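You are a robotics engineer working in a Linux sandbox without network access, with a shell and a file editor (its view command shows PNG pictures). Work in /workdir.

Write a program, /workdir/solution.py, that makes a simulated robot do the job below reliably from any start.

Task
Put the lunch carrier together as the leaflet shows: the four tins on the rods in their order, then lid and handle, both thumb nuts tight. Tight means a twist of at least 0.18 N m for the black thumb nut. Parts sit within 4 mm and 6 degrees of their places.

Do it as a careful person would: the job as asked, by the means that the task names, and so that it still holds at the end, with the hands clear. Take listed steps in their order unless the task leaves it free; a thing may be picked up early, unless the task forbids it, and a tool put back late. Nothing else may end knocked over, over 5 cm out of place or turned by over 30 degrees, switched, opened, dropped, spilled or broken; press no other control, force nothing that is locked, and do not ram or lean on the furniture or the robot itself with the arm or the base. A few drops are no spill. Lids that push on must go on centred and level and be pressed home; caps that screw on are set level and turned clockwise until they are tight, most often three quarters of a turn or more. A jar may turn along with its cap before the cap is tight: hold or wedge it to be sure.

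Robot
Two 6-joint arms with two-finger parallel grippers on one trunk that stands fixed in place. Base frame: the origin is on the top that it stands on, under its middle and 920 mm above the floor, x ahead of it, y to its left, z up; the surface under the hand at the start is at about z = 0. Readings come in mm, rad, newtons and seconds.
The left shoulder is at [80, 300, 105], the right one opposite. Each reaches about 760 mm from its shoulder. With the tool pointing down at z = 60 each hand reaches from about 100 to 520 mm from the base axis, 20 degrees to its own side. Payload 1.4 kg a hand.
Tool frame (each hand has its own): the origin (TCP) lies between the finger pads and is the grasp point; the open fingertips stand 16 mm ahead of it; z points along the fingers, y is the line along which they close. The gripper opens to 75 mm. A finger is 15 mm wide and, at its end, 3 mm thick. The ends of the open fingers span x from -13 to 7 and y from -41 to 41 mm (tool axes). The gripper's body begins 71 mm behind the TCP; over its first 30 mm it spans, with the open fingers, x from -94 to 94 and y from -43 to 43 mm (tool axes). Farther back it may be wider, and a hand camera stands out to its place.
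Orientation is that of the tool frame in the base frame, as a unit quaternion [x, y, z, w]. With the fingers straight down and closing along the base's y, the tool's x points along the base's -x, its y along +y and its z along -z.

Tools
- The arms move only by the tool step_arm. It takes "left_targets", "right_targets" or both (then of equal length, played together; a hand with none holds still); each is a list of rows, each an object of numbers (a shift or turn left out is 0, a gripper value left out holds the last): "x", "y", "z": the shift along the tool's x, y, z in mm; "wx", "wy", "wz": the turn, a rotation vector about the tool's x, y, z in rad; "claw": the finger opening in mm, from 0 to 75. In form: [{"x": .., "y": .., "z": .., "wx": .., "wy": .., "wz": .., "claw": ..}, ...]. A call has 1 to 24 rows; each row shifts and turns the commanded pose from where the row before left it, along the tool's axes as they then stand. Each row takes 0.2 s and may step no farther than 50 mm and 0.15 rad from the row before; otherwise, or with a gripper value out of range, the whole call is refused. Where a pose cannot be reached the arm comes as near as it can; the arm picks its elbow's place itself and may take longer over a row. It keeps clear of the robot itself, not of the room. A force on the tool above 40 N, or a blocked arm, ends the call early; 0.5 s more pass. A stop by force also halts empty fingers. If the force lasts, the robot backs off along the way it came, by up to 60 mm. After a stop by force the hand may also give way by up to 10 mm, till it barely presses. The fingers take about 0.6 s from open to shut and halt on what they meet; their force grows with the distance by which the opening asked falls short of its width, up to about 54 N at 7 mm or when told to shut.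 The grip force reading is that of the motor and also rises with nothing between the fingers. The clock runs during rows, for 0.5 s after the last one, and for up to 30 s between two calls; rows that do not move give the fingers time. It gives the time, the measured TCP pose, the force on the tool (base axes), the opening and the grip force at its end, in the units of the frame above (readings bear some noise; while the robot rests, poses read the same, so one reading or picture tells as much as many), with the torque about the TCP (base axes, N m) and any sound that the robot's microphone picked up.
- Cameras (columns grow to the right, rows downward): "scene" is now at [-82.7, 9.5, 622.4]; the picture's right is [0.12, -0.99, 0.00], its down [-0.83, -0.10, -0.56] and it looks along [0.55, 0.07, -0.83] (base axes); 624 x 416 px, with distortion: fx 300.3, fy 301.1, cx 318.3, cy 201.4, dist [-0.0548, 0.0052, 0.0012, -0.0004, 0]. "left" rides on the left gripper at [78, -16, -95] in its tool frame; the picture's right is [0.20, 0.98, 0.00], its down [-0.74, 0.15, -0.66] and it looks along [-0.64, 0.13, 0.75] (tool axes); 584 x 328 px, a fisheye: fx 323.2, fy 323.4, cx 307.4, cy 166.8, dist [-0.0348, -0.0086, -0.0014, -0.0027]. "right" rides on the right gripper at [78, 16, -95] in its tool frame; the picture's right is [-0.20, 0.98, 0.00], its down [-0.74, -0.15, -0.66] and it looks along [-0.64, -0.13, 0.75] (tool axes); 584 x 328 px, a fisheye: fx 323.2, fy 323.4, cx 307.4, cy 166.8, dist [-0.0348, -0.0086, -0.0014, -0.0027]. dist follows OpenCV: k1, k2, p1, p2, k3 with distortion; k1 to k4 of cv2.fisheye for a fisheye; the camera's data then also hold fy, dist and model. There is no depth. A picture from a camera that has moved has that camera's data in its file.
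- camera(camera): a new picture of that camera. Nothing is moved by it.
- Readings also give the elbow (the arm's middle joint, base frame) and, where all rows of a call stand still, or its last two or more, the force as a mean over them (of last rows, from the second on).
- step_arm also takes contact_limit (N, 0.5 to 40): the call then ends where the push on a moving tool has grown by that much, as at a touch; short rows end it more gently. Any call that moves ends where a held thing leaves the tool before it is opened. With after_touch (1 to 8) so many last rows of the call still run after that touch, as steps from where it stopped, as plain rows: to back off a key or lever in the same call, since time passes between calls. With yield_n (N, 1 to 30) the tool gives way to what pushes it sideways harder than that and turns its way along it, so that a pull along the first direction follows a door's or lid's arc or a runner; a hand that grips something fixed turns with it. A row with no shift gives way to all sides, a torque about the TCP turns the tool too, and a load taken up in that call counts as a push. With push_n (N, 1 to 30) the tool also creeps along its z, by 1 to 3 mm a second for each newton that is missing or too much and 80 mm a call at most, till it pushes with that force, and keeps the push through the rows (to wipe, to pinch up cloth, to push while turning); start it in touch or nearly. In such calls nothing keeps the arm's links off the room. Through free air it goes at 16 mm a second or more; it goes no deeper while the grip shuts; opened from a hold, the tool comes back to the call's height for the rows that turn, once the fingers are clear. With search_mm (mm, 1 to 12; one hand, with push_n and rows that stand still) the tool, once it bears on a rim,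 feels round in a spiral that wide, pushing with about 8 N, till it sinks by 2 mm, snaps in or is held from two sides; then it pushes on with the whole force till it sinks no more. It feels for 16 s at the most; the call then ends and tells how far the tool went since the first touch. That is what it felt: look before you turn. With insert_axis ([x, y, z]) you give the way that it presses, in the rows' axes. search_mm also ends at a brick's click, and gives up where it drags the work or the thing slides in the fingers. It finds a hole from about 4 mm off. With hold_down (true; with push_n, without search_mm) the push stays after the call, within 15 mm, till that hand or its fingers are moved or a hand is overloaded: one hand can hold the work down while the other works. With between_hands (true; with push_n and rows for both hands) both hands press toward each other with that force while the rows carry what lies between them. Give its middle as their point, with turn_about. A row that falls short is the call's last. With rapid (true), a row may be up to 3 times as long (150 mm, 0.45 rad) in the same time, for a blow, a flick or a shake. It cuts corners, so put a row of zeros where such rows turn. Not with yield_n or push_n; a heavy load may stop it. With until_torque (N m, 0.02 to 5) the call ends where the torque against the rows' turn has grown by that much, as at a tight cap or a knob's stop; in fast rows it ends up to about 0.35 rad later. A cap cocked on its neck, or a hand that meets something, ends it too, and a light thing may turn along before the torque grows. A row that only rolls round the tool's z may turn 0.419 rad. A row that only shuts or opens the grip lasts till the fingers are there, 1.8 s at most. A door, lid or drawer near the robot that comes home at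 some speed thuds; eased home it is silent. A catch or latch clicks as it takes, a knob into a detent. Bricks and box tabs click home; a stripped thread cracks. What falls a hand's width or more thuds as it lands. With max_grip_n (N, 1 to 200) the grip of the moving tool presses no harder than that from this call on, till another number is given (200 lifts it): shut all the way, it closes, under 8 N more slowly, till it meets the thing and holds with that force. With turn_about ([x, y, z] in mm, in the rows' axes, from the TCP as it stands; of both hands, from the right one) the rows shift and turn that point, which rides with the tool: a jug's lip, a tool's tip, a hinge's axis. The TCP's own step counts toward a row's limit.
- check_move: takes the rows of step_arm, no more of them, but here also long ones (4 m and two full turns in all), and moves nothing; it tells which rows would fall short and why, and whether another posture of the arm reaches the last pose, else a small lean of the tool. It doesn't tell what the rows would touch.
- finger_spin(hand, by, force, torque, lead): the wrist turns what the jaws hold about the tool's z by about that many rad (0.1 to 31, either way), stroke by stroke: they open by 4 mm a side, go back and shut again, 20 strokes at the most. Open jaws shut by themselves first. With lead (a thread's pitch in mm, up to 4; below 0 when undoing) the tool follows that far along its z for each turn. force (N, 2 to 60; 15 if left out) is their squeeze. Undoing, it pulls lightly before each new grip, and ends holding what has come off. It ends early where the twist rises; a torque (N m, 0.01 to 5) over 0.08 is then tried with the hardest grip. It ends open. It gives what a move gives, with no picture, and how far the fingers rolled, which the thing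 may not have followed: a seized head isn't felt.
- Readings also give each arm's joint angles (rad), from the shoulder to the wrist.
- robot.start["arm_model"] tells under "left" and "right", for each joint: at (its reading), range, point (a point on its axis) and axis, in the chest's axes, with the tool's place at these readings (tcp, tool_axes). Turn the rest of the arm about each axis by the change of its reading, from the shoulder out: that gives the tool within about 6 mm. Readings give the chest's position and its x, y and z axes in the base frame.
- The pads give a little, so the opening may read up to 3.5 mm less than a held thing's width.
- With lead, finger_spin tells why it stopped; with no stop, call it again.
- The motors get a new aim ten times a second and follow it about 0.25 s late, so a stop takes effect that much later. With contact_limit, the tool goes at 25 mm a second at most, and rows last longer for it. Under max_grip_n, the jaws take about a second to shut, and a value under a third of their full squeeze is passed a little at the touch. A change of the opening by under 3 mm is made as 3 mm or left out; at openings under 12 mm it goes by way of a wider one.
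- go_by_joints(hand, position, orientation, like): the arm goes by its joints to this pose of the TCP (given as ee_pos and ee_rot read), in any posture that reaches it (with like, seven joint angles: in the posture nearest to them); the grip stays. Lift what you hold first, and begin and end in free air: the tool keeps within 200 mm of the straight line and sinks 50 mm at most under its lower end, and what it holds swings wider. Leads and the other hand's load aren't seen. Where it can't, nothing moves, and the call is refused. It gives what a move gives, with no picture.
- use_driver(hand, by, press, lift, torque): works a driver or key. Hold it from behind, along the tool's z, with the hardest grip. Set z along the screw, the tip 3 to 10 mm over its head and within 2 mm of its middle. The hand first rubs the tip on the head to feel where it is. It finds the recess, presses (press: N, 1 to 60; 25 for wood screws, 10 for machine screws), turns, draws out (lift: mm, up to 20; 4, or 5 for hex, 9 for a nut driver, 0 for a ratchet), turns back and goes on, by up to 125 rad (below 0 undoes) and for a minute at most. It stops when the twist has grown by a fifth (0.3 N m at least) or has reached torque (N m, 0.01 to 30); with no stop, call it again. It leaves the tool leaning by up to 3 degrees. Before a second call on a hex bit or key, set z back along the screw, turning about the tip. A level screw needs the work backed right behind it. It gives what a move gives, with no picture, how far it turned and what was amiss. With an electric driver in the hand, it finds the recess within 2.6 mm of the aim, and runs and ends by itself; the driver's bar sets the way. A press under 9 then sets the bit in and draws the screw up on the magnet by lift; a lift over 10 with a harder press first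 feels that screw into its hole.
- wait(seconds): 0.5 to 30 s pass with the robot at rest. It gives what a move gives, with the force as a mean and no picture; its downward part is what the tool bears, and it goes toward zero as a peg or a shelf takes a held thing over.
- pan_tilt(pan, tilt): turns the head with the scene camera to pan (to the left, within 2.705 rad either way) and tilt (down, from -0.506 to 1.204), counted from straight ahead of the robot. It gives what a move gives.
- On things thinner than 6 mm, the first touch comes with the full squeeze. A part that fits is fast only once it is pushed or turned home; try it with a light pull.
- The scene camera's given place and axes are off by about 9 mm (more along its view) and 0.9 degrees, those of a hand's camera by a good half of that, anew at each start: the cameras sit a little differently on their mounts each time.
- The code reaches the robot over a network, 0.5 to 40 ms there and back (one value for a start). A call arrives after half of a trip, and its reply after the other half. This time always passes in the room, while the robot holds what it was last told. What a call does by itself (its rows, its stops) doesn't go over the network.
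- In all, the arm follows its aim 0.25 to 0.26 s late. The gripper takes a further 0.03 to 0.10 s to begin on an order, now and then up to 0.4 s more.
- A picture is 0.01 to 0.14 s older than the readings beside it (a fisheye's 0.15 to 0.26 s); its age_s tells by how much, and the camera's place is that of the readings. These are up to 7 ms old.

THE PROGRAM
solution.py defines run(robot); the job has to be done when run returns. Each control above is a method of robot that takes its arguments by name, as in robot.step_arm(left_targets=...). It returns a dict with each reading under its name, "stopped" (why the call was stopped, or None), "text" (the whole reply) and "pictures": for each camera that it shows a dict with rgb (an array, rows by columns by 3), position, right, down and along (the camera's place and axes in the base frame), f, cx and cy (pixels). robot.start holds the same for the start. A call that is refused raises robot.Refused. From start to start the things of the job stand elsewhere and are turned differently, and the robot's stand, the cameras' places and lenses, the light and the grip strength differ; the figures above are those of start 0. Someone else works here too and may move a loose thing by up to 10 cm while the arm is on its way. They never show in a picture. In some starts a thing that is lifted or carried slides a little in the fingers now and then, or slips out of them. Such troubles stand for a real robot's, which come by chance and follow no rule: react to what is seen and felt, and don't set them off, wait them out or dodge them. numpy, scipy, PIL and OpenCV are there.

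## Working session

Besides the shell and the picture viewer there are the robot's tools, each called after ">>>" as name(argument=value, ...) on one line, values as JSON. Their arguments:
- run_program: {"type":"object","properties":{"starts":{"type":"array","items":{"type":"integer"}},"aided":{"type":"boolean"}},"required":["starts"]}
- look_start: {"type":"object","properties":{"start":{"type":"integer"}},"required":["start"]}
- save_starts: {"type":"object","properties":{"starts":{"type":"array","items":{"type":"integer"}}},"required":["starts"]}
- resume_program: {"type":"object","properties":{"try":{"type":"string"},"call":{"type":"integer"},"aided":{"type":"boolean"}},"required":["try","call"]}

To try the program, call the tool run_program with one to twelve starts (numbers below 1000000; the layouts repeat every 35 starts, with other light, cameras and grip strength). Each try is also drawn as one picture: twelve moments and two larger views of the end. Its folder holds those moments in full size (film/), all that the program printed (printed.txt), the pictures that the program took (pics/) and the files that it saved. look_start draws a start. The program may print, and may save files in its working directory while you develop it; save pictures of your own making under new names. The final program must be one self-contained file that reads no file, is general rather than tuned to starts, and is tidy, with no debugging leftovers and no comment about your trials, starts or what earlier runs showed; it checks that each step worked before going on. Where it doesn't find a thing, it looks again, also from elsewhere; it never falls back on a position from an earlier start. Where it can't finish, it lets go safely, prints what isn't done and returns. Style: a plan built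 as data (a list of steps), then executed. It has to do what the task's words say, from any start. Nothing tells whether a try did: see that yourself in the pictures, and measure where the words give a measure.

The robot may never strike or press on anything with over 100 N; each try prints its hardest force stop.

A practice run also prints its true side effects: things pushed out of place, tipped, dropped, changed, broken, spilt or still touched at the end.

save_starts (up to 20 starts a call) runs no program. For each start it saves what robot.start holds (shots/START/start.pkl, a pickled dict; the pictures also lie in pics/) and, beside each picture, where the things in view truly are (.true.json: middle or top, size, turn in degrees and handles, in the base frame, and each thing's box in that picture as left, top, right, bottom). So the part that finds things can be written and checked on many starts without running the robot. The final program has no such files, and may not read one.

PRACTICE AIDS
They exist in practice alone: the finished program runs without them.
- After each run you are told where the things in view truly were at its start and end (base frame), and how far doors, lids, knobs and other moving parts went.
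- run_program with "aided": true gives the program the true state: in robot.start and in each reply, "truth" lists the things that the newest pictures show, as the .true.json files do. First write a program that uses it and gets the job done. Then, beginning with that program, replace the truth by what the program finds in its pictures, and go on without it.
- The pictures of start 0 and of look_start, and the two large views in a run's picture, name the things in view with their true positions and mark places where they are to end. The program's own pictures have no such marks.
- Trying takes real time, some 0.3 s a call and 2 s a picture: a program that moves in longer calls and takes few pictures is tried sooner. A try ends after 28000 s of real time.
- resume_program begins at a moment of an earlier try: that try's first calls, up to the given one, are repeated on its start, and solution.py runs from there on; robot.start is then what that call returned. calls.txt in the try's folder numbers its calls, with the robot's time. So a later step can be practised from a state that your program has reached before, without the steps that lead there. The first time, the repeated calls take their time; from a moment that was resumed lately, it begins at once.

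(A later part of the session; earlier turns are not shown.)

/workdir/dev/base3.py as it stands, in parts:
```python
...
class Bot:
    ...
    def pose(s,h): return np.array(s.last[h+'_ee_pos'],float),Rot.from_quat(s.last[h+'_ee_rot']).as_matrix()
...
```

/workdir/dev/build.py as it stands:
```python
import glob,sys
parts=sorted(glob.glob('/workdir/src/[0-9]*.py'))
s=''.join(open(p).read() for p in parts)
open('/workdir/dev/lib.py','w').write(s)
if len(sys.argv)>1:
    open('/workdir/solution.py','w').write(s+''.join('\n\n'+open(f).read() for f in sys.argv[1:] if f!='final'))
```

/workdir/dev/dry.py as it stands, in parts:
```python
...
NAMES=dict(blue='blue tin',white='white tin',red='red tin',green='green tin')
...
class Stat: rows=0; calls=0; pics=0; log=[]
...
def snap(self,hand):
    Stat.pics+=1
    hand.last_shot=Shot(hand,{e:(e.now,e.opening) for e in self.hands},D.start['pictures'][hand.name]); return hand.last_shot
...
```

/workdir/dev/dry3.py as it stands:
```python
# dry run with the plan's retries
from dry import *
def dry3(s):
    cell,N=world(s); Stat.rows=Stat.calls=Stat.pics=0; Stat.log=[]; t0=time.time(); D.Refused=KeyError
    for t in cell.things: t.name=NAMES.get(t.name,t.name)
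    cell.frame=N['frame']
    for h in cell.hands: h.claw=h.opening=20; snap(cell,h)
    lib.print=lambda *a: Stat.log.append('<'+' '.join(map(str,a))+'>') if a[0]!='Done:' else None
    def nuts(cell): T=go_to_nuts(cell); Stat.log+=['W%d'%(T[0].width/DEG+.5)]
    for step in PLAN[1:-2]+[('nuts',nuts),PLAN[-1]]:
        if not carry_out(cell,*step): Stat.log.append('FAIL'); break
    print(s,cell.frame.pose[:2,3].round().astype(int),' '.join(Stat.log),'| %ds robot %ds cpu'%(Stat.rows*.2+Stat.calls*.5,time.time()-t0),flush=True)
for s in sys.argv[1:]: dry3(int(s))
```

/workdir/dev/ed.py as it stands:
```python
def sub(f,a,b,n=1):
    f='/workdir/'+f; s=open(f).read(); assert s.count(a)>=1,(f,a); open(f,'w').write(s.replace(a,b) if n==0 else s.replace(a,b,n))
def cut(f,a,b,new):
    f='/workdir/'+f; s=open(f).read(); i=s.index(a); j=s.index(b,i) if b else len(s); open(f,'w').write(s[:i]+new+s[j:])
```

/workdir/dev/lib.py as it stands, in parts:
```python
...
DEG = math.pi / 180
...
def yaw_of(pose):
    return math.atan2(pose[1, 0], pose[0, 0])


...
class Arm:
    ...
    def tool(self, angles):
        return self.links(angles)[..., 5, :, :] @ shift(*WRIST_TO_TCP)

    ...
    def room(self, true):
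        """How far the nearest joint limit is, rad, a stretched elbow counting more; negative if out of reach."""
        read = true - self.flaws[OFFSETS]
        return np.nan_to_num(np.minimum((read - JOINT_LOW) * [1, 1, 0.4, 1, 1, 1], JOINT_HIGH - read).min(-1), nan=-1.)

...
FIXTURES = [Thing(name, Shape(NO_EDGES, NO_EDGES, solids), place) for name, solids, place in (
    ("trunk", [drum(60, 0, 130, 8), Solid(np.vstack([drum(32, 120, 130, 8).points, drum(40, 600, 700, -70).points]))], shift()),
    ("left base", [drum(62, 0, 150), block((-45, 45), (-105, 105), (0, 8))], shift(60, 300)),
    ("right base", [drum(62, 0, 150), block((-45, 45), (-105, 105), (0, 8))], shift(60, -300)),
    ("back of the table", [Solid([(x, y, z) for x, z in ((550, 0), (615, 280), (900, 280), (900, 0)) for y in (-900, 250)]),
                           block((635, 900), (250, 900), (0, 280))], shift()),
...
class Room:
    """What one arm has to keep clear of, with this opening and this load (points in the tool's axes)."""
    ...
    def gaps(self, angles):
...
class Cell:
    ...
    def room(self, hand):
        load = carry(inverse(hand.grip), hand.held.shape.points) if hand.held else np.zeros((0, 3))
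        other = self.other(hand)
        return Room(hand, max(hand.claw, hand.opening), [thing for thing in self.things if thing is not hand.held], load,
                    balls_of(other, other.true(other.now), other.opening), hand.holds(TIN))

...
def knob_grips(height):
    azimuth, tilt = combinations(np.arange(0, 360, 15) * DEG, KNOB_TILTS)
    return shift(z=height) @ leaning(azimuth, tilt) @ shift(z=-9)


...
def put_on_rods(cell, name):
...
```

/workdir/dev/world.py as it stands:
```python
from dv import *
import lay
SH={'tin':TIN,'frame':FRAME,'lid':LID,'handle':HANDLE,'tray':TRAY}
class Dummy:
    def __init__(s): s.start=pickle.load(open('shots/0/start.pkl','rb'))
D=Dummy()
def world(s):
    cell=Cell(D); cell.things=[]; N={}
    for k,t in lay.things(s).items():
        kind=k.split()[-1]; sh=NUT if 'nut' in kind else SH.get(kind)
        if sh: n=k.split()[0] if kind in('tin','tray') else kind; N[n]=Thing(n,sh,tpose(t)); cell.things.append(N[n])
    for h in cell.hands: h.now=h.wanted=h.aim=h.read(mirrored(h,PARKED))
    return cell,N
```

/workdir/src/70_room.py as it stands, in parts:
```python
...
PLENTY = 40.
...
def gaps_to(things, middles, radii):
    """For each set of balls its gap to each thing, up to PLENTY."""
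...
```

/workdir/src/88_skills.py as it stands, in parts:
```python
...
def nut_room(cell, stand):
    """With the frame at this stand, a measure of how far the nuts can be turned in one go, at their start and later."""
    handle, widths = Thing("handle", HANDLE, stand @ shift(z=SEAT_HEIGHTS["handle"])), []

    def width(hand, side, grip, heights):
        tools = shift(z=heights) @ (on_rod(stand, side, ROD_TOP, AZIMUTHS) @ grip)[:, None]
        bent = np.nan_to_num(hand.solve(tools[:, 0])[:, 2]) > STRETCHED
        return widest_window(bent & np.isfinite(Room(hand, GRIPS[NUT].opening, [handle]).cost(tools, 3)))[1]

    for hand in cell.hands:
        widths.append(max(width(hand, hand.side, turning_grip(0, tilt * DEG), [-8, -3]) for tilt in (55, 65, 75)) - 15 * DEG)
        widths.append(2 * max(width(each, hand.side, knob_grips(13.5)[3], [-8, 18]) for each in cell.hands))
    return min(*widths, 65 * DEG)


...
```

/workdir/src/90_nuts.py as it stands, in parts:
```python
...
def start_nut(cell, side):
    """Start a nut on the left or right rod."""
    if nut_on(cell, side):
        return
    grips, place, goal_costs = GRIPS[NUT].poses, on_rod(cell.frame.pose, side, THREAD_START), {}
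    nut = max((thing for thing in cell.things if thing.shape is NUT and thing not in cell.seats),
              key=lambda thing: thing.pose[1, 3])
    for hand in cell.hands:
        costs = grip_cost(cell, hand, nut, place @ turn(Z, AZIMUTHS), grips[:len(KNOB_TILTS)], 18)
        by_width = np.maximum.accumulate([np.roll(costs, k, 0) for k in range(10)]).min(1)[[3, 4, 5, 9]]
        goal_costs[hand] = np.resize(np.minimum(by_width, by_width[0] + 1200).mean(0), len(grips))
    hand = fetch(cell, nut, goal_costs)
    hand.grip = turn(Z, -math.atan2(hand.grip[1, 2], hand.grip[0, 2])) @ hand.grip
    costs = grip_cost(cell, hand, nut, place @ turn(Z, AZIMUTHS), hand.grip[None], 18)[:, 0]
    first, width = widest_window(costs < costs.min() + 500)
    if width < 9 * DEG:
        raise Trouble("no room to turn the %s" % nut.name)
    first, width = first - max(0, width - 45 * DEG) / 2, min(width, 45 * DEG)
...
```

```bash
cd /workdir; cat src/82_look.py src/60_find.py
```

```text
# ---------------------------------------------------------------- looking around

# The right arm's joints, in degrees, for pictures of its half of the table from well above all that stands there.
SURVEY = np.array([
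    [-21, -18, 95, 79, 42, 47], [-8, -6, 87, 55, -16, 108], [2, 3, 81, 68, 34, 107], [19, 5, 89, 22, 32, 106],
    [26, -18, 110, 25, 38, 106], [37, 7, 64, 79, 16, 41], [55, -11, 83, 77, 16, 49], [57, -9, 95, 79, -51, -108],
    [-29, -2, 84, 74, -25, -105], [-31, 7, 67, 73, 16, 49], [-31, 4, 80, 68, 41, 108], [-56, 15, 65, 68, 28, 103],
    [-60, -1, 86, 79, 48, 100], [-57, -10, 86, 71, 25, 43]]) * DEG
PARKED = np.array([-50, -25, 88, 72, 0, 0]) * DEG
PARTS = [("blue tin", TIN), ("white tin", TIN), ("red tin", TIN), ("green tin", TIN), ("lid", LID), ("frame", FRAME),
         ("handle", HANDLE), ("first nut", NUT), ("second nut", NUT)]
# The leaflet's order from the bottom up, and how high above the frame's foot each part comes to sit.
SEAT_HEIGHTS = {"blue tin": 6., "white tin": 53., "red tin": 100., "green tin": 147., "lid": 194.5, "handle": 208.5}


def mirrored(hand, angles):
    return hand.true(angles * [hand.side, 1, 1, 1, hand.side, hand.side])


def park(cell, hand):
    if norm(hand.true(hand.wanted) - mirrored(hand, PARKED)) > 0.1:
        cell.travel(hand, mirrored(hand, PARKED))


def rise(cell):
    """Take both hands straight up out of whatever stands around them, leaning only as the wrists need."""
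    for hand in cell.hands:
        x, y, z = hand.where()[:3, 3]
        outward = math.atan2(y - hand.base[1, 3], x - hand.base[0, 3])
        heights = np.linspace(z, 310, 20)[1:]
        tools = shift(x, y, heights) @ leaning(outward, np.interp(heights, [140, 180, 220, 310], [2, 9, 22, 42]) * DEG)
        stopped = cell.drive({hand: hand.solve(tools)}, LADEN)
        if stopped:
            raise Trouble("the %s hand could not rise: %s" % (hand.name, stopped))
        hand.claw = NARROW


def survey_shots(cell, scatter):
    """Pictures of the whole table; scatter (rad) makes the views differ from earlier ones."""
    shots = []
    for hand in cell.hands:
        if hand.held:
            continue
        hand.claw = NARROW
        for angles in SURVEY:
            tries = np.array([mirrored(hand, angles + cell.chance.normal(0, scatter + 0.005 * k, 6)) for k in range(30)])
            fine = np.isfinite(cell.room(hand).cost(hand.tool(tries)[:, None], least=18))
            if fine.any():
                cell.travel(hand, tries[fine.argmax()])
                shots.append(cell.snap(hand))
        park(cell, hand)
    return shots


def find_parts(shots):
    """The parts and trays that the pictures show, and those that they don't."""
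    plan, known, missing = GroundPlan(shots, WORK_AREA), [], []
    for name, shape in PARTS + [("tray", TRAY)] * 2:
        thing = Thing(name, shape, np.eye(4))
        found = identify(plan, thing, [0 if shape in (FRAME, TRAY) else TRAY_FLOOR], known)
        (known if found else missing).append(thing)
    return known, missing


def survey(cell):
    """Calibrate the arms, and find the parts and the trays."""
    rise(cell)
    for attempt in range(3):
        shots = survey_shots(cell, 0.05 * attempt)
        calibration = Calibration(cell.hands, shots)
        rims = tin_rims(shots)
        calibration.anchor({rim: standing_spread(8) for rim in rims}, rims)
        known, missing = find_parts(shots)
        if not missing:
            calibration.anchor({thing: standing_spread(2) for thing in known}, known)
            for thing in known:
                thing.pose = levelled(thing.pose)
            cell.things = known
            cell.frame = cell.named("frame")
            return
    raise Trouble("not found: " + ", ".join(thing.name for thing in missing))


def stands_there(shots, thing, things):
    """Whether the pictures show the thing about where it is thought to be; if so its pose is put right."""
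    before, rivals = thing.pose, []
    for pose, spread in ((levelled(before), standing_spread(3, 1)), (before, leaning_spread(3)))[:1 + can_lean(thing)]:
        thing.pose = pose
        views = best_shots(shots, thing, things, 8)
        if views:
            best_fit(views, {thing: spread}, things)
            rivals.append(copy.copy(thing))
    thing.pose = before
    return choose_pose(thing, rivals)


def whole_carrier(cell):
    """The frame and all that is on it as one thing, which is easier to see than any of its parts."""
    parts = [(part.shape, seat[:3, 3]) for part, seat in {cell.frame: shift(), **cell.seats}.items()]
    body = np.vstack([shape.body + np.r_[place, 0, 0, 0, 0] for shape, place in parts])
    ends = np.vstack([shape.ends + np.r_[place, 0, 0, 0, 0] for shape, place in parts])
    solids = [Solid(solid.points + place) for shape, place in parts for solid in shape.solids]
    return Thing("carrier", Shape(body, ends, solids), cell.frame.pose)


def look_again(cell):
    """Look over the whole table, and search for all that is not where it was."""
    for attempt in range(3):
        shots, carrier = survey_shots(cell, 0.05 * attempt), whole_carrier(cell)
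        things = [carrier] + [thing for thing in cell.things if thing is not cell.frame and thing not in cell.seats]
        known = [thing for thing in things if stands_there(shots, thing, things)]
        plan = GroundPlan(shots, WORK_AREA)
        for thing in things:
            feet = [0] if thing is carrier or thing.shape is TRAY else [TRAY_FLOOR, 0] + can_lean(thing) * [10]
            if thing not in known and identify(plan, thing, feet, known, can_lean(thing)):
                known.append(thing)
        cell.stand_frame(carrier.pose[:3, 3], yaw_of(carrier.pose))
        lost = [thing.name for thing in things
                if thing not in known and thing.shape is not TRAY and not has_slid_down(cell, shots, thing)]
        if not lost:
            return
        print("Not seen:", ", ".join(lost))


def is_seated(cell, part):
    """Whether the part is in its place on the rods; if so it counts as one with the frame from now on."""
    for seat in shift(z=SEAT_HEIGHTS[part.name]) @ turn(Z, [0, math.pi]):
        if norm(carry(part.pose - cell.frame.pose @ seat, part.shape.holes)).max() < 7:
            cell.seats[part] = seat
    return part in cell.seats


def has_slid_down(cell, shots, part):
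    """Whether a part that has left the fingers over the rods has come to its seat by itself."""
    if part.name not in SEAT_HEIGHTS or list(SEAT_HEIGHTS).index(part.name) != len(cell.seats):
        return False
    before, part.pose = part.pose, cell.frame.pose @ shift(z=SEAT_HEIGHTS[part.name])
    if stands_there(shots, part, cell.things) and is_seated(cell, part):
        return True
    part.pose = before
    return False


def stations(cell, hand, targets, focus, count):
    """True angles from which the hand's camera sees much of the targets' ends around the focus, from several sides."""
    tries, draw, hand.claw = 9000, cell.chance.uniform, NARROW
    outward = math.atan2(*(focus - hand.base[:3, 3])[1::-1])
    tools = leaning(outward + draw(-1.3, 1.3, tries), draw(0.1, 1.3, tries)) @ turn(Z, draw(-2, 2, tries))
    rays = unit(np.c_[draw(-0.5, 0.5, tries), draw(-0.3, 0.1, tries), np.ones(tries)])
    rays = ((tools @ hand.camera_on_tool())[:, :3, :3] @ rays[..., None])[..., 0]
    for nearest, farthest in ((150, 270), (270, 350), (350, 450)):
        tools[:, :3, 3] += focus - draw(nearest, farthest, (tries, 1)) * rays - (tools @ hand.camera_on_tool())[:, :3, 3]
        free = tools[(hand.room(hand.solve(tools)) > 4 * DEG) & (rays[:, 2] < 0.1)][:1200]
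        free = free[np.isfinite(cell.room(hand).cost(free[:, None], least=24))][:100]
        if len(free) >= count:
            break
    else:
        raise Trouble("the %s hand finds no place to look from" % hand.name)
    shot, worth, cameras = copy.copy(hand.last_shot), np.zeros(len(free)), free @ hand.camera_on_tool()
    shot.postures = {each: (each.now, each.opening) for each in cell.hands}
    things = [thing for thing in cell.things if thing.shape is not TRAY and norm(thing.pose[:2, 3] - focus[:2]) < 100]
    for k, shot.pose in enumerate(cameras):
        for thing in targets:
            index, points = seen_edges(shot, thing, things)[:2]
            weight = (index >= len(thing.shape.body)) * np.exp(-(norm(points - focus) / 130) ** 4)
            weight *= 200 / norm(points - shot.pose[:3, 3])
            worth[k] += sum(math.sqrt(weight[side * thing.shape.edges[index, 0] > 0].sum()) for side in (1, -1))
    ways, chosen = unit(focus - cameras[:, :3, 3]), []
    for _ in range(count):
        chosen.append(worth.argmax())
        worth *= 1 - 0.9 * np.maximum(dot(ways, ways[chosen[-1]]), 0) ** 4
    return list(hand.solve(free[chosen]))


def views_from(cell, hand, places):
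    """A picture from each of the places, the nearest first; one that can't be reached gives way to the hand's own."""
    shots, left = [], list(range(len(places)))
    while left:
        left.sort(key=lambda k: -norm(places[k] - hand.true(hand.wanted)))
        k = left.pop()
        try:
            if norm(places[k] - hand.true(hand.wanted)) > 0.01:
                cell.travel(hand, places[k])
        except NoWay:
            places[k] = hand.true(hand.wanted)
        shots.append(cell.snap(hand))
    return shots


# ---------------------------------------------------------------- finding things on the table

CELL = 2.
WORK_AREA = (0., 700., -620., 820.)
LEVEL = 1e-5


class GroundPlan:
    """Many pictures laid over each other on level planes: what lies at a plane's height stands out there."""

    def __init__(self, shots, area):
        self.shots, self.corner, self.kept = shots, np.array(area[::2]), {}
        self.size = tuple(8 * math.ceil((high - low) / CELL / 8) for low, high in (area[:2], area[2:]))
        self.fields = [self.edge_field(shot) for shot in shots]

    @staticmethod
    def edge_field(shot):
        """Per pixel: the structure tensor of its edge, and whether no hand covers it."""
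        free = np.pad(np.ones(np.array(shot.rgb.shape[:2]) - 4, np.float32), 2)
        for pose, solid in shot.hands():
            points = carry(pose, solid.points)
            if dot(points - shot.pose[:3, 3], shot.pose[:3, 2]).min() > 10:
                cv2.fillConvexPoly(free, cv2.convexHull(shot.project(points).round().astype(np.int32)), 0)
        return np.float16(np.dstack([shot.edge_tensors(), free]))

    def place(self, cell):
        return self.corner + CELL * np.asarray(cell)

    def pixel_maps(self, shot, height):
        """Where each cell shows in the shot, and how that changes along x and y."""
        x, y = np.meshgrid(*[low + CELL * (np.arange(0, n, 8) + 3.5) for low, n in zip(self.corner, self.size)],
                           indexing="ij")
        pixels = shot.project(np.dstack([x, y, np.full_like(x, height)])).astype(np.float32)
        return [cv2.resize(grid, self.size[::-1]) for grid in (pixels, *np.gradient(pixels, axis=(0, 1)))]

    def edges(self, height):
        """Per cell the mean edge as a complex number: its strength, and twice the angle of its normal."""
        if height not in self.kept:
            total, seen = np.zeros(self.size, np.complex64), np.ones(self.size, np.float32)
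            for shot, edge_field in zip(self.shots, self.fields):
                pixels, by_x, by_y = self.pixel_maps(shot, height)
                values = sampled(np.float32(edge_field), pixels)
                at = values[..., 3] > 0.9
                (xx, xy, yy, _), (u, v) = values[at].T, (by_x[at] + 1j * by_y[at]).T
                doubled = xx * u * u + 2 * xy * u * v + yy * v * v
                size = xx * abs(u) ** 2 + 2 * xy * (u * v.conj()).real + yy * abs(v) ** 2
                weight = np.minimum(np.abs((u * v.conj()).imag) / (8 * CELL) ** 2, 1)
                total[at] += weight * doubled * (xx + yy) / (size + 1e-6)
                seen[at] += weight
            self.kept[height] = scipy.fft.fft2(total / seen)
        return self.kept[height]

    def brightness(self, height):
        total, seen = 0, 0.5
        for shot, edge_field in zip(self.shots, self.fields):
            grey, free = shot.rgb.mean(2, dtype=np.float32) + 10, np.float32(edge_field[..., 3])
            pixels = self.pixel_maps(shot, height)[0]
            total, seen = total + sampled(free * np.log(grey / np.median(grey)), pixels), seen + sampled(free, pixels)
        return total / seen

    def match(self, edges, foot, yaws):
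        """Per cell: how well the level ones of these edges match at the best of the yaws, and that yaw."""
        edges = edges[np.abs(edges[:, 5]) < 0.1]
        heights = 2 * np.round((foot + edges[:, 2]) / 2)
        best, best_yaw = np.full(self.size, -1.), np.zeros(self.size)
        for yaw in yaws:
            tangents = (edges[:, 3] + 1j * edges[:, 4]) * np.exp(1j * yaw)
            points = ((edges[:, 0] + 1j * edges[:, 1]) * np.exp(1j * yaw) + 1j * tangents * edges[:, 6]) / CELL
            spectrum = 0
            for height in set(heights):
                template, at = np.zeros(self.size, np.complex64), heights == height
                np.add.at(template, (points[at].real.round().astype(int), points[at].imag.round().astype(int)),
                          -tangents[at] ** 2)
                spectrum = spectrum + self.edges(height) * scipy.fft.fft2(template).conj()
            score = scipy.fft.ifft2(spectrum).real / len(edges)
            best_yaw[score > best], best = yaw, np.maximum(best, score)
        return best, best_yaw

    def peaks(self, score, count, apart, taken=()):
        """The cells of the highest scores, some way apart, and outside the things that are taken."""
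        places, score, cells = self.place(np.dstack(np.indices(self.size))), score.copy(), []
        for thing in taken:
            score[norm(places - thing.pose[:2, 3]) < (22 if thing.shape is HANDLE else 0.6 * thing.shape.radius + 10)] = -np.inf
        for _ in range(count):
            cells.append(np.unravel_index(score.argmax(), self.size))
            score[norm(places - self.place(cells[-1])) < apart] = -np.inf
        return cells

    def guesses(self, shape, foot, count, taken=()):
        """Likely poses of a shape whose foot is at that height."""
        if shape is NUT:
            light = self.brightness(foot + 14)
            score = np.minimum(cv2.erode(cv2.GaussianBlur(cv2.dilate(light, np.ones((13, 13))), (0, 0), 2), None), 0.3)
            score, yaw = score - cv2.dilate(light, np.ones((7, 7))), np.zeros(self.size)
            score = score * np.maximum(self.match(shape.body, foot, [0])[0], 0)
        else:
            score, yaw = self.match(shape.edges, foot, np.arange(0, math.pi, 5 / shape.radius))
        return [standing(*self.place(cell), foot, yaw[cell]) for cell in self.peaks(score, count, 25, taken)]


def standing_spread(across, up=0.3):
    return np.array([LEVEL, LEVEL, across / 80, across, across, up])


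def leaning_spread(across):
    return np.array([4 * DEG, 4 * DEG, across / 80, across, across, 4])


def can_lean(thing):
    """Whether it may come to rest aslant, on a tray's rim or stuck on a rod."""
    return thing.shape in (TIN, LID, HANDLE)


def best_shots(shots, thing, things, count):
    worth = [len(seen_edges(shot, thing, things)[0]) / norm(shot.pose[:3, 3] - thing.pose[:3, 3]) for shot in shots]
    return [copy.copy(shots[i]) for i in np.argsort(worth)[::-1][:count] if worth[i] > 0]


def wall_colour(shots, tin, things):
    """The colour of a tin's outside, as the logarithms of red, green and blue over the pictures' own means."""
    wall, colours = Shape(ring(61, 28), NO_EDGES, TIN.solids), []
    for shot in shots:
        pixels = seen_edges(shot, Thing("", wall, tin.pose), things)[2]
        if len(pixels):
            colours.append(np.log((sampled(shot.rgb, pixels[None])[0] + 8.) / (shot.rgb.mean((0, 1)) + 8)))
    return np.median(np.vstack(colours), 0) if colours else np.zeros(3)


def colour_name(colour):
    return ("red", "green", "blue")[colour.argmax()] if np.ptp(colour) > 0.17 else "white"


def likeness(thing):
    """How much better than just enough the last fit has matched the thing; a slant takes more proof."""
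    body, ends = thing.support
    if thing.shape in (TRAY, NUT):
        return body - (0.7 if thing.shape is TRAY else 0.6)
    if body < 0.45 or ends < 0.3:
        return -1.
    return body + ends - 0.9 - min(0.15, 0.04 * tilt_of(thing.pose) / DEG)


def choose_pose(thing, rivals):
    """Give the thing the pose of the likeliest of these fits; returns whether any is good enough."""
    best = max(rivals, key=likeness, default=None)
    if best is None or likeness(best) <= 0:
        return False
    thing.pose = levelled(best.pose) if tilt_of(best.pose) < 2.5 * DEG else best.pose
    return True


def identify(plan, thing, feet, known, aslant=False):
    """Put the thing where the pictures show its shape best, away from the known things; False if nowhere."""
    taken, rivals = [other for other in known if (other.shape is TRAY) == (thing.shape is TRAY)], []
    ways = [(standing_spread(3), (6, 3))] + aslant * [(leaning_spread(5), (12, 8, 5, 3))]
    for pose in (pose for foot in feet for pose in plan.guesses(thing.shape, foot, 12 if thing.shape is NUT else 6, taken)):
        for spread, reaches in ways:
            rival = Thing(thing.name, thing.shape, pose)
            shots = best_shots(plan.shots, rival, known + [rival], 8)
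            if shots:
                fit(shots, {rival: spread}, known + [rival], reaches)
            if likeness(rival) > 0 and (thing.shape is not TIN
                                        or thing.name.startswith(colour_name(wall_colour(shots, rival, known + [rival])))):
                rivals.append(rival)
    return choose_pose(thing, rivals)


def tin_rims(shots):
    """Four round stand-ins for the tins, found while the cameras' heights are still unsure."""
    plan, rim = GroundPlan(shots, WORK_AREA), TIN.body[TIN.body[:, 2] > 50]
    score = np.max([plan.match(rim, foot, [0])[0] for foot in range(-12, 21, 4)], 0)
    shape = Shape(TIN.body, NO_EDGES, TIN.solids[:1])
    return [Thing("tin", shape, standing(*plan.place(cell), TRAY_FLOOR, 0)) for cell in plan.peaks(score, 4, 100)
            if score[cell] > 0.45 * score.max()]
```

```bash
cd /workdir; export OMP_NUM_THREADS=1; cat src/70_room.py; diff bak/src_c9a/70_room.py src/70_room.py
```

```text
# ---------------------------------------------------------------- room to move

def row_of_balls(start, end, radius):
    count = 1 + math.ceil(norm(np.subtract(end, start)) / (1.3 * radius))
    return np.c_[np.linspace(start, end, count), np.full(count, radius)]


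# Balls (x, y, z, radius) that fill a finger and the rest of the hand (tool axes), and the links (their own axes).
FINGER_BALLS = np.vstack([row_of_balls((back, y, z), (front, y, z), radius) for z, back, front, y, radius in (
    (13.5, -5, 4, 1.5, 2.7), (7, -10, 4, 2, 3.2), (-1, -17, 3.5, 2.5, 3.8), (-10, -24, 3, 3.5, 4.8),
    (-20, -31, 2, 5.5, 6.8), (-31, -42, 0, 8, 9), (-45, -61, -3, 11, 12))])
HAND_BALLS = np.vstack([row_of_balls((-78, y, -70), (-8, y, -70), 20) for y in (-28, 0, 28)]
                       + [row_of_balls((-44, 0, -110), (-44, 0, -180), 34), row_of_balls((20, 0, -100), (55, 0, -100), 20),
                          row_of_balls((84, -15, -102), (84, 15, -102), 22)])
LINK_BALLS = {1: row_of_balls((0, 0, 0), (0, 0, UPPER_ARM), 55), 2: row_of_balls((40, 0, 50), FOREARM, 48),
              4: row_of_balls((-40, 0, 0), (-70, 0, 0), 38)}
FIXTURES = [Thing(name, Shape(NO_EDGES, NO_EDGES, solids), place) for name, solids, place in (
    ("trunk", [drum(60, 0, 130, 8), Solid(np.vstack([drum(32, 120, 130, 8).points, drum(40, 600, 700, -70).points]))], shift()),
    ("left base", [drum(62, 0, 150), block((-45, 45), (-105, 105), (0, 8))], shift(60, 300)),
    ("right base", [drum(62, 0, 150), block((-45, 45), (-105, 105), (0, 8))], shift(60, -300)),
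    ("back of the table", [Solid([(x, y, z) for x, z in ((550, 0), (615, 280), (900, 280), (900, 0)) for y in (-900, 250)]),
                           block((635, 900), (250, 900), (0, 280))], shift()),
    ("ends of the table", [block((0, 900), (-900, -630), (0, 150)), block((0, 900), (860, 1100), (0, 280))], shift()))]
UNSEEN = Thing("things not seen yet", Shape(NO_EDGES, NO_EDGES, [block((170, 700), (-900, 900), (0, 240))]), shift())
PLENTY = 40.
JOINT_REACH = np.array([450., 400, 300, 250, 180, 100])    # about how far the hand goes, mm per rad


def balls_of(arm, angles, opening):
    """Middles and radii of the balls that fill the arm, the hand's first."""
    fingers = FINGER_BALLS + [0, opening / 2, 0, 0]
    hand, links = np.vstack([fingers, fingers * [1, -1, 1, 1], HAND_BALLS]), arm.links(angles)
    middles = [carry(links[..., 5, :, :] @ shift(*WRIST_TO_TCP), hand[:, :3])]
    middles += [carry(links[..., link, :, :], balls[:, :3]) for link, balls in LINK_BALLS.items()]
    return np.concatenate(middles, -2), np.concatenate([hand[:, 3]] + [balls[:, 3] for balls in LINK_BALLS.values()])


def gaps_to(things, middles, radii):
    """For each set of balls its gap to each thing, up to PLENTY."""
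    gaps = np.full((len(middles), len(things)), PLENTY)
    for k, thing in enumerate(things):
        local = carry(inverse(thing.pose), middles)
        near = (local[..., 2] - radii < thing.shape.height + PLENTY) & (
            norm(local[..., :2]) - radii < thing.shape.radius + PLENTY)
        (sets, balls), local = np.nonzero(near), local[near]
        for solid in thing.shape.solids:
            np.minimum.at(gaps[:, k], sets, solid.distance(local, radii[balls] + PLENTY) - radii[balls])
    return gaps


def gap_between(middles, radii, others, other_radii):
    return (norm(middles[..., :, None, :] - others[..., None, :, :]) - radii[:, None] - other_radii).min((-1, -2))


@dataclass
class Room:
    """What one arm has to keep clear of, with this opening and this load (points in the tool's axes)."""
    arm: Arm
    opening: float
    things: list
    load: np.ndarray = field(default_factory=lambda: np.zeros((0, 3)))
    other_arm: tuple = None
    spills: bool = False

    def gaps(self, angles):
        middles, radii = balls_of(self.arm, angles, self.opening)
        hand = 2 * len(FINGER_BALLS) + len(HAND_BALLS)
        upper_arm = slice(hand, hand + len(LINK_BALLS[1]))
        coarse = slice(2 * len(FINGER_BALLS), hand)
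        gaps = [gap_between(middles[:, coarse], radii[coarse], middles[:, upper_arm], radii[upper_arm])]
        middles = np.concatenate([middles, carry(self.arm.tool(angles), self.load)], 1)
        radii = np.r_[radii, np.full(len(self.load), 3.)]
        if self.other_arm:
            gaps.append(gap_between(middles[:, ::2], radii[::2] + 12, *self.other_arm))
        moving = np.delete(np.arange(len(radii)), range(hand, hand + 2))
        middles, radii = middles[:, moving], radii[moving]
        gaps.append((middles[..., 2] - radii).min(1))
        return np.minimum(np.c_[np.transpose(gaps), gaps_to(self.things + FIXTURES, middles, radii)], PLENTY)

    def cost(self, tools, least=2.):
        """For poses of the tool (..., steps, 4, 4): how cramped the worst step is; infinite if one won't do."""
        angles = self.arm.solve(tools)
        room = self.arm.room(angles).min(-1) / DEG
        cost, fine = np.full(room.shape, np.inf), room > 2.5
        if fine.any():
            gaps = self.gaps(angles[fine].reshape(-1, 6)).reshape(fine.sum(), angles.shape[-2], -1).min(1)
            cramped = np.sum(np.maximum(25 - gaps, 0) ** 2, 1) + 4 * np.maximum(10 - room[fine], 0) ** 2
            cost[fine] = np.where(gaps.min(1) > least, cramped, np.inf)
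        return cost

    def between(self, start, goal):
        """Joint angles along the way; a load that can spill keeps its tilt."""
        count = 2 + int(np.abs(goal - start) @ JOINT_REACH / 10)
        angles = np.linspace(start, goal, count)
        if self.spills:
            tools = self.arm.tool(angles)
            ups = Rotation.from_matrix(tools[:, :3, :3]).inv().apply([0, 0, 1])
            wanted = unit(np.linspace(ups[0], ups[-1], count))
            tools[:, :3, :3] = tools[:, :3, :3] @ Rotation.from_rotvec(np.cross(wanted, ups)).as_matrix()
            angles = self.arm.solve(tools)
        return angles

    def route(self, start, goal, chance):
        """A clear way between two sets of joint angles, found by growing trees from both; and its margin."""
        ends = np.array([start, goal])
        end_places, end_gaps = self.arm.tool(ends)[:, :3, 3], self.gaps(ends)
        least_room = min(DEG, self.arm.room(ends).min() - 0.2 * DEG)

        def clear_part(first, second):
            way = self.between(first, second)
            reached = np.argmin(np.r_[self.arm.room(way) >= least_room, False])
            for at in range(0, reached, 24):
                piece = way[at:min(at + 24, reached)]
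                travelled = norm(self.arm.tool(piece)[:, None, :3, 3] - end_places)
                fine = (self.gaps(piece) >= np.minimum(margin, (end_gaps - 2 + 0.15 * travelled[..., None]).min(1))).all(1)
                if not fine.all():
                    return way[:int(0.8 * (at + fine.argmin()))], False
            return (way, True) if reached == len(way) else (way[:int(0.8 * reached)], False)

        def shortened(way):
            for share in chance.uniform(-0.2, 1.2, (25, 2)):
                first, last = np.sort(np.clip(share, 0, 1) * (len(way) - 1)).astype(int)
                short, whole = clear_part(way[first], way[last])
                if whole and len(short) < last - first:
                    way = np.vstack([way[:first], short, way[last + 1:]])
            return way

        for margin, count in ((24, 150), (17, 300), (11, 500), (6, 500)):
            way, whole = clear_part(start, goal)
            if whole:
                return way, margin
            trees = [start[None]], [goal[None]]
            for k, target in enumerate(self.stops(start, goal, count, chance)):
                halves = {}
                for end in (k % 2, 1 - k % 2):
                    branch = min(trees[end], key=lambda grown: norm((grown[-1] - target) * JOINT_REACH))
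                    way, whole = clear_part(branch[-1], target)
                    if whole or len(way) > 4:
                        branch = np.vstack([branch, way])
                        trees[end].append(branch)
                    halves[end], target = branch, branch[-1]
                if whole:
                    return shortened(np.vstack([halves[0], halves[1][::-1]])), margin
        raise NoWay("no clear way for the %s arm" % self.arm.name)

    def stops(self, start, goal, count, chance):
        """Joint angles drawn at random, mostly higher and nearer to the shoulder than the straight way."""
        share, boldness = np.clip(chance.uniform(-0.4, 1.4, (12 * count, 1)), 0, 1), chance.random((12 * count, 1))
        angles = start + share * (goal - start) + boldness * chance.normal([0, -.5, 0, 0, 0, 0], 0.5, (len(share), 6))
        if self.spills:
            tools = turn(Z, chance.normal(0, boldness[:, 0])) @ self.arm.tool(np.where(share < 0.5, start, goal))
            tools[:, :3, 3] = self.arm.tool(angles)[:, :3, 3]
            angles = self.arm.solve(tools)
        angles = angles[self.arm.room(angles) > 2 * DEG]
        return angles[self.arm.tool(angles)[:, 2, 3] > 60][:count]
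64a65
>     spills: bool = False
93c94
<         """Joint angles along the way; a load keeps its tilt."""
---
>         """Joint angles along the way; a load that can spill keeps its tilt."""
96c97
<         if len(self.load):
---
>         if self.spills:
151c152
<         if len(self.load):
---
>         if self.spills:
```

```bash
cd /workdir; export OMP_NUM_THREADS=1; cat > dev/t54.py <<'E'
from dry import *
np.set_printoptions(precision=0,suppress=True,linewidth=160)
cell,N=world(1)
for t in cell.things: t.name=NAMES.get(t.name,t.name); print(t.name,t.pose[:3,3],round(yaw_of(t.pose)/DEG))
cell.frame=N['frame']
for h in cell.hands: h.claw=h.opening=20; snap(cell,h)
r1=Room.route
def route(self,a,b,ch):
    e=np.array([a,b]); print('route',a/DEG,b/DEG,self.arm.tool(e)[:,:3,3].ravel(),'room',self.arm.room(e)/DEG); print(self.gaps(e))
    return r1(self,a,b,ch)
Room.route=route
try: put_on_rods(cell,'blue tin')
except Trouble as e: print(e)
print([t.name for t in cell.things+FIXTURES],Stat.log)
E
time python3 dev/t54.py
```

```text
frame [359. 202.   0.] -85
blue tin [523. 622.   4.] -73
white tin [ 268. -139.    4.] -92
red tin [315. 563.   4.] -76
green tin [454. 467.   4.] -74
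lid [ 448. -138.    4.] -87
handle [432.  27.   4.] 0
nut0 [292.  39.   4.] 90
nut1 [242. -20.   4.] 90
carrier [368. -79.   0.] -90
food [437. 530.   0.] -74
route [ 50. -25.  88.  72.   0.   0.] [ 48.  52.  42.  82. -46.  84.] [210. 482. 310. 455. 600.  96.] room [16.  6.]
[[40. 40. 40. 40. 40. 40. 40. 40. 40. 40. 40. 40. 40. 40. 40. 22. 40. 40. 40.]
 [40. 40. 40. 40. 27. 40. 40. 40. 40. 40. 40. 40. 40. 40. 40.  6. 40. 40. 40.]]
route [ 43.  52.  41.  78. -46.  77.] [-18. -17.  90.  65. -23.  23.] [487. 575. 104. 314. 164. 290.] room [ 7. 23.]
[[40. 40. 40. 40. 40. 39. 40. 40. 40. 40. 40. 40. 33. 40.  6. 40. 40. 40.]
 [40. 40. 40. 22. 40. 40. 40. 40. 40. 40. 40. 40. 40. 40. 28. 40. 40. 40.]]
no clear way for the left arm
['frame', 'blue tin', 'white tin', 'red tin', 'green tin', 'lid', 'handle', 'nut0', 'nut1', 'carrier', 'food', 'trunk', 'left base', 'right base', 'back of the table', 'ends of the table'] ['bl:l', '[m6 19s travel]']
real	1m5.166s
user	0m57.974s
sys	0m7.180s
```

View /workdir/shots/1/pics/000_scene.png

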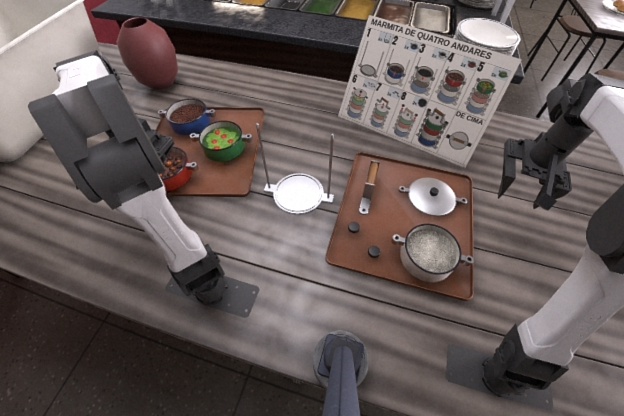

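```bash
cd /workdir; export OMP_NUM_THREADS=1; PYTHONPATH=dev python3 - <<'E'
from ed import *
sub('src/70_room.py','''        moving = np.delete(np.arange(len(radii)), range(hand, hand + 2))
        middles, radii = middles[:, moving], radii[moving]
        gaps.append((middles[..., 2] - radii).min(1))
        return np.minimum(np.c_[np.transpose(gaps), gaps_to(self.things + FIXTURES, middles, radii)], PLENTY)
''','''        outer = np.delete(middles, upper_arm, 1), np.delete(radii, upper_arm)
        gaps.append((outer[0][..., 2] - outer[1]).min(1))
        moving = np.delete(middles, [hand, hand + 1], 1), np.delete(radii, [hand, hand + 1])
        return np.minimum(np.c_[np.transpose(gaps), gaps_to(self.things, *moving), gaps_to(FIXTURES, *outer)], PLENTY)
''')
sub('src/88_skills.py','''        widths.append(2 * max(width(each, hand.side, knob_grips(13.5)[3], [-8, 18]) for each in cell.hands))''',
'''        widths.append(2 * max(width(each, hand.side, knob_grips(13.5)[3], [-8, 18]) for each in cell.hands) - 10 * DEG)''')
sub('src/90_nuts.py','.min(1)[[3, 4, 5, 9]]','.min(1)[[2, 3, 4, 5, 9]]')
E
python3 dev/build.py; (python3 dev/dry3.py 1 8 10 19 > /tmp/a.txt &  python3 dev/dry3.py 20 34 7 0 > /tmp/b.txt; wait); sort -n /tmp/a.txt /tmp/b.txt | cut -c1-400
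```

```text
0 [344 180] fr:l fr:l bl:l wh:r aside wh:l re:l [m17 10s put_on_rods] gr:l li:r aside li:l ha:l nu:l w45 nu:r w45 W75 | 902s robot 66s cpu
1 [322 202] fr:l fr:l bl:l wh:l re:l [m17 11s put_on_rods] gr:l li:r aside li:l ha:l nu:l w40 nu:r w45 W65 | 843s robot 57s cpu
7 [344 177] fr:l fr:l bl:l wh:l re:l gr:l [m17 10s put_on_rods] li:r aside li:l ha:l nu:l w45 nu:r w45 W75 | 835s robot 63s cpu
8 [366 257] fr:l fr:l bl:l aside [m17 9s put_aside] bl:l wh:r aside wh:l re:l [m17 8s put_on_rods] gr:l li:r aside li:l ha:l nu:l w30 nu:l w20 W50 | 914s robot 71s cpu
10 [334 184] fr:l bl:l wh:r aside wh:l re:l [m17 9s put_on_rods] gr:l li:r aside li:l ha:l nu:l w45 nu:r w45 W65 | 869s robot 65s cpu
19 [324 209] fr:l fr:r bl:l aside bl:l wh:l re:l gr:l li:r aside li:l ha:l nu:l w40 nu:r w45 W65 | 887s robot 59s cpu
20 [326 223] fr:l fr:r bl:l aside bl:l wh:l aside wh:l re:l [m17 10s put_on_rods] gr:l [m17 9s put_on_rods] li:r aside li:l ha:l aside ha:l nu:l w35 nu:r w45 W55 | 973s robot 81s cpu
34 [343 185] fr:l bl:l wh:l re:l gr:l li:r aside li:l ha:l nu:l w45 nu:r w45 W70 | 784s robot 49s cpu
```

```bash
cd /workdir; export OMP_NUM_THREADS=1; grep -n "JOINT_LOW" src/20_arm.py | head -3; (python3 dev/dry3.py 2 3 4 5 6 9 11 12 13 14 15 16 17 18 > /tmp/a.txt &  python3 dev/dry3.py 21 22 23 24 25 26 27 28 29 30 31 32 33 > /tmp/b.txt; wait); sort -n /tmp/a.txt /tmp/b.txt | cut -c1-300
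```

```text
7:JOINT_LOW = np.array([-2.5, -1.536, 0.42, -1.536, -1.535, -2.059])
102:        return np.nan_to_num(np.minimum((read - JOINT_LOW) * [1, 1, 0.4, 1, 1, 1], JOINT_HIGH - read).min(-1), nan=-1.)
Still running in the background as job /tmp/bash_jobs.1000/598ae3864d7f (pid 10751).
```

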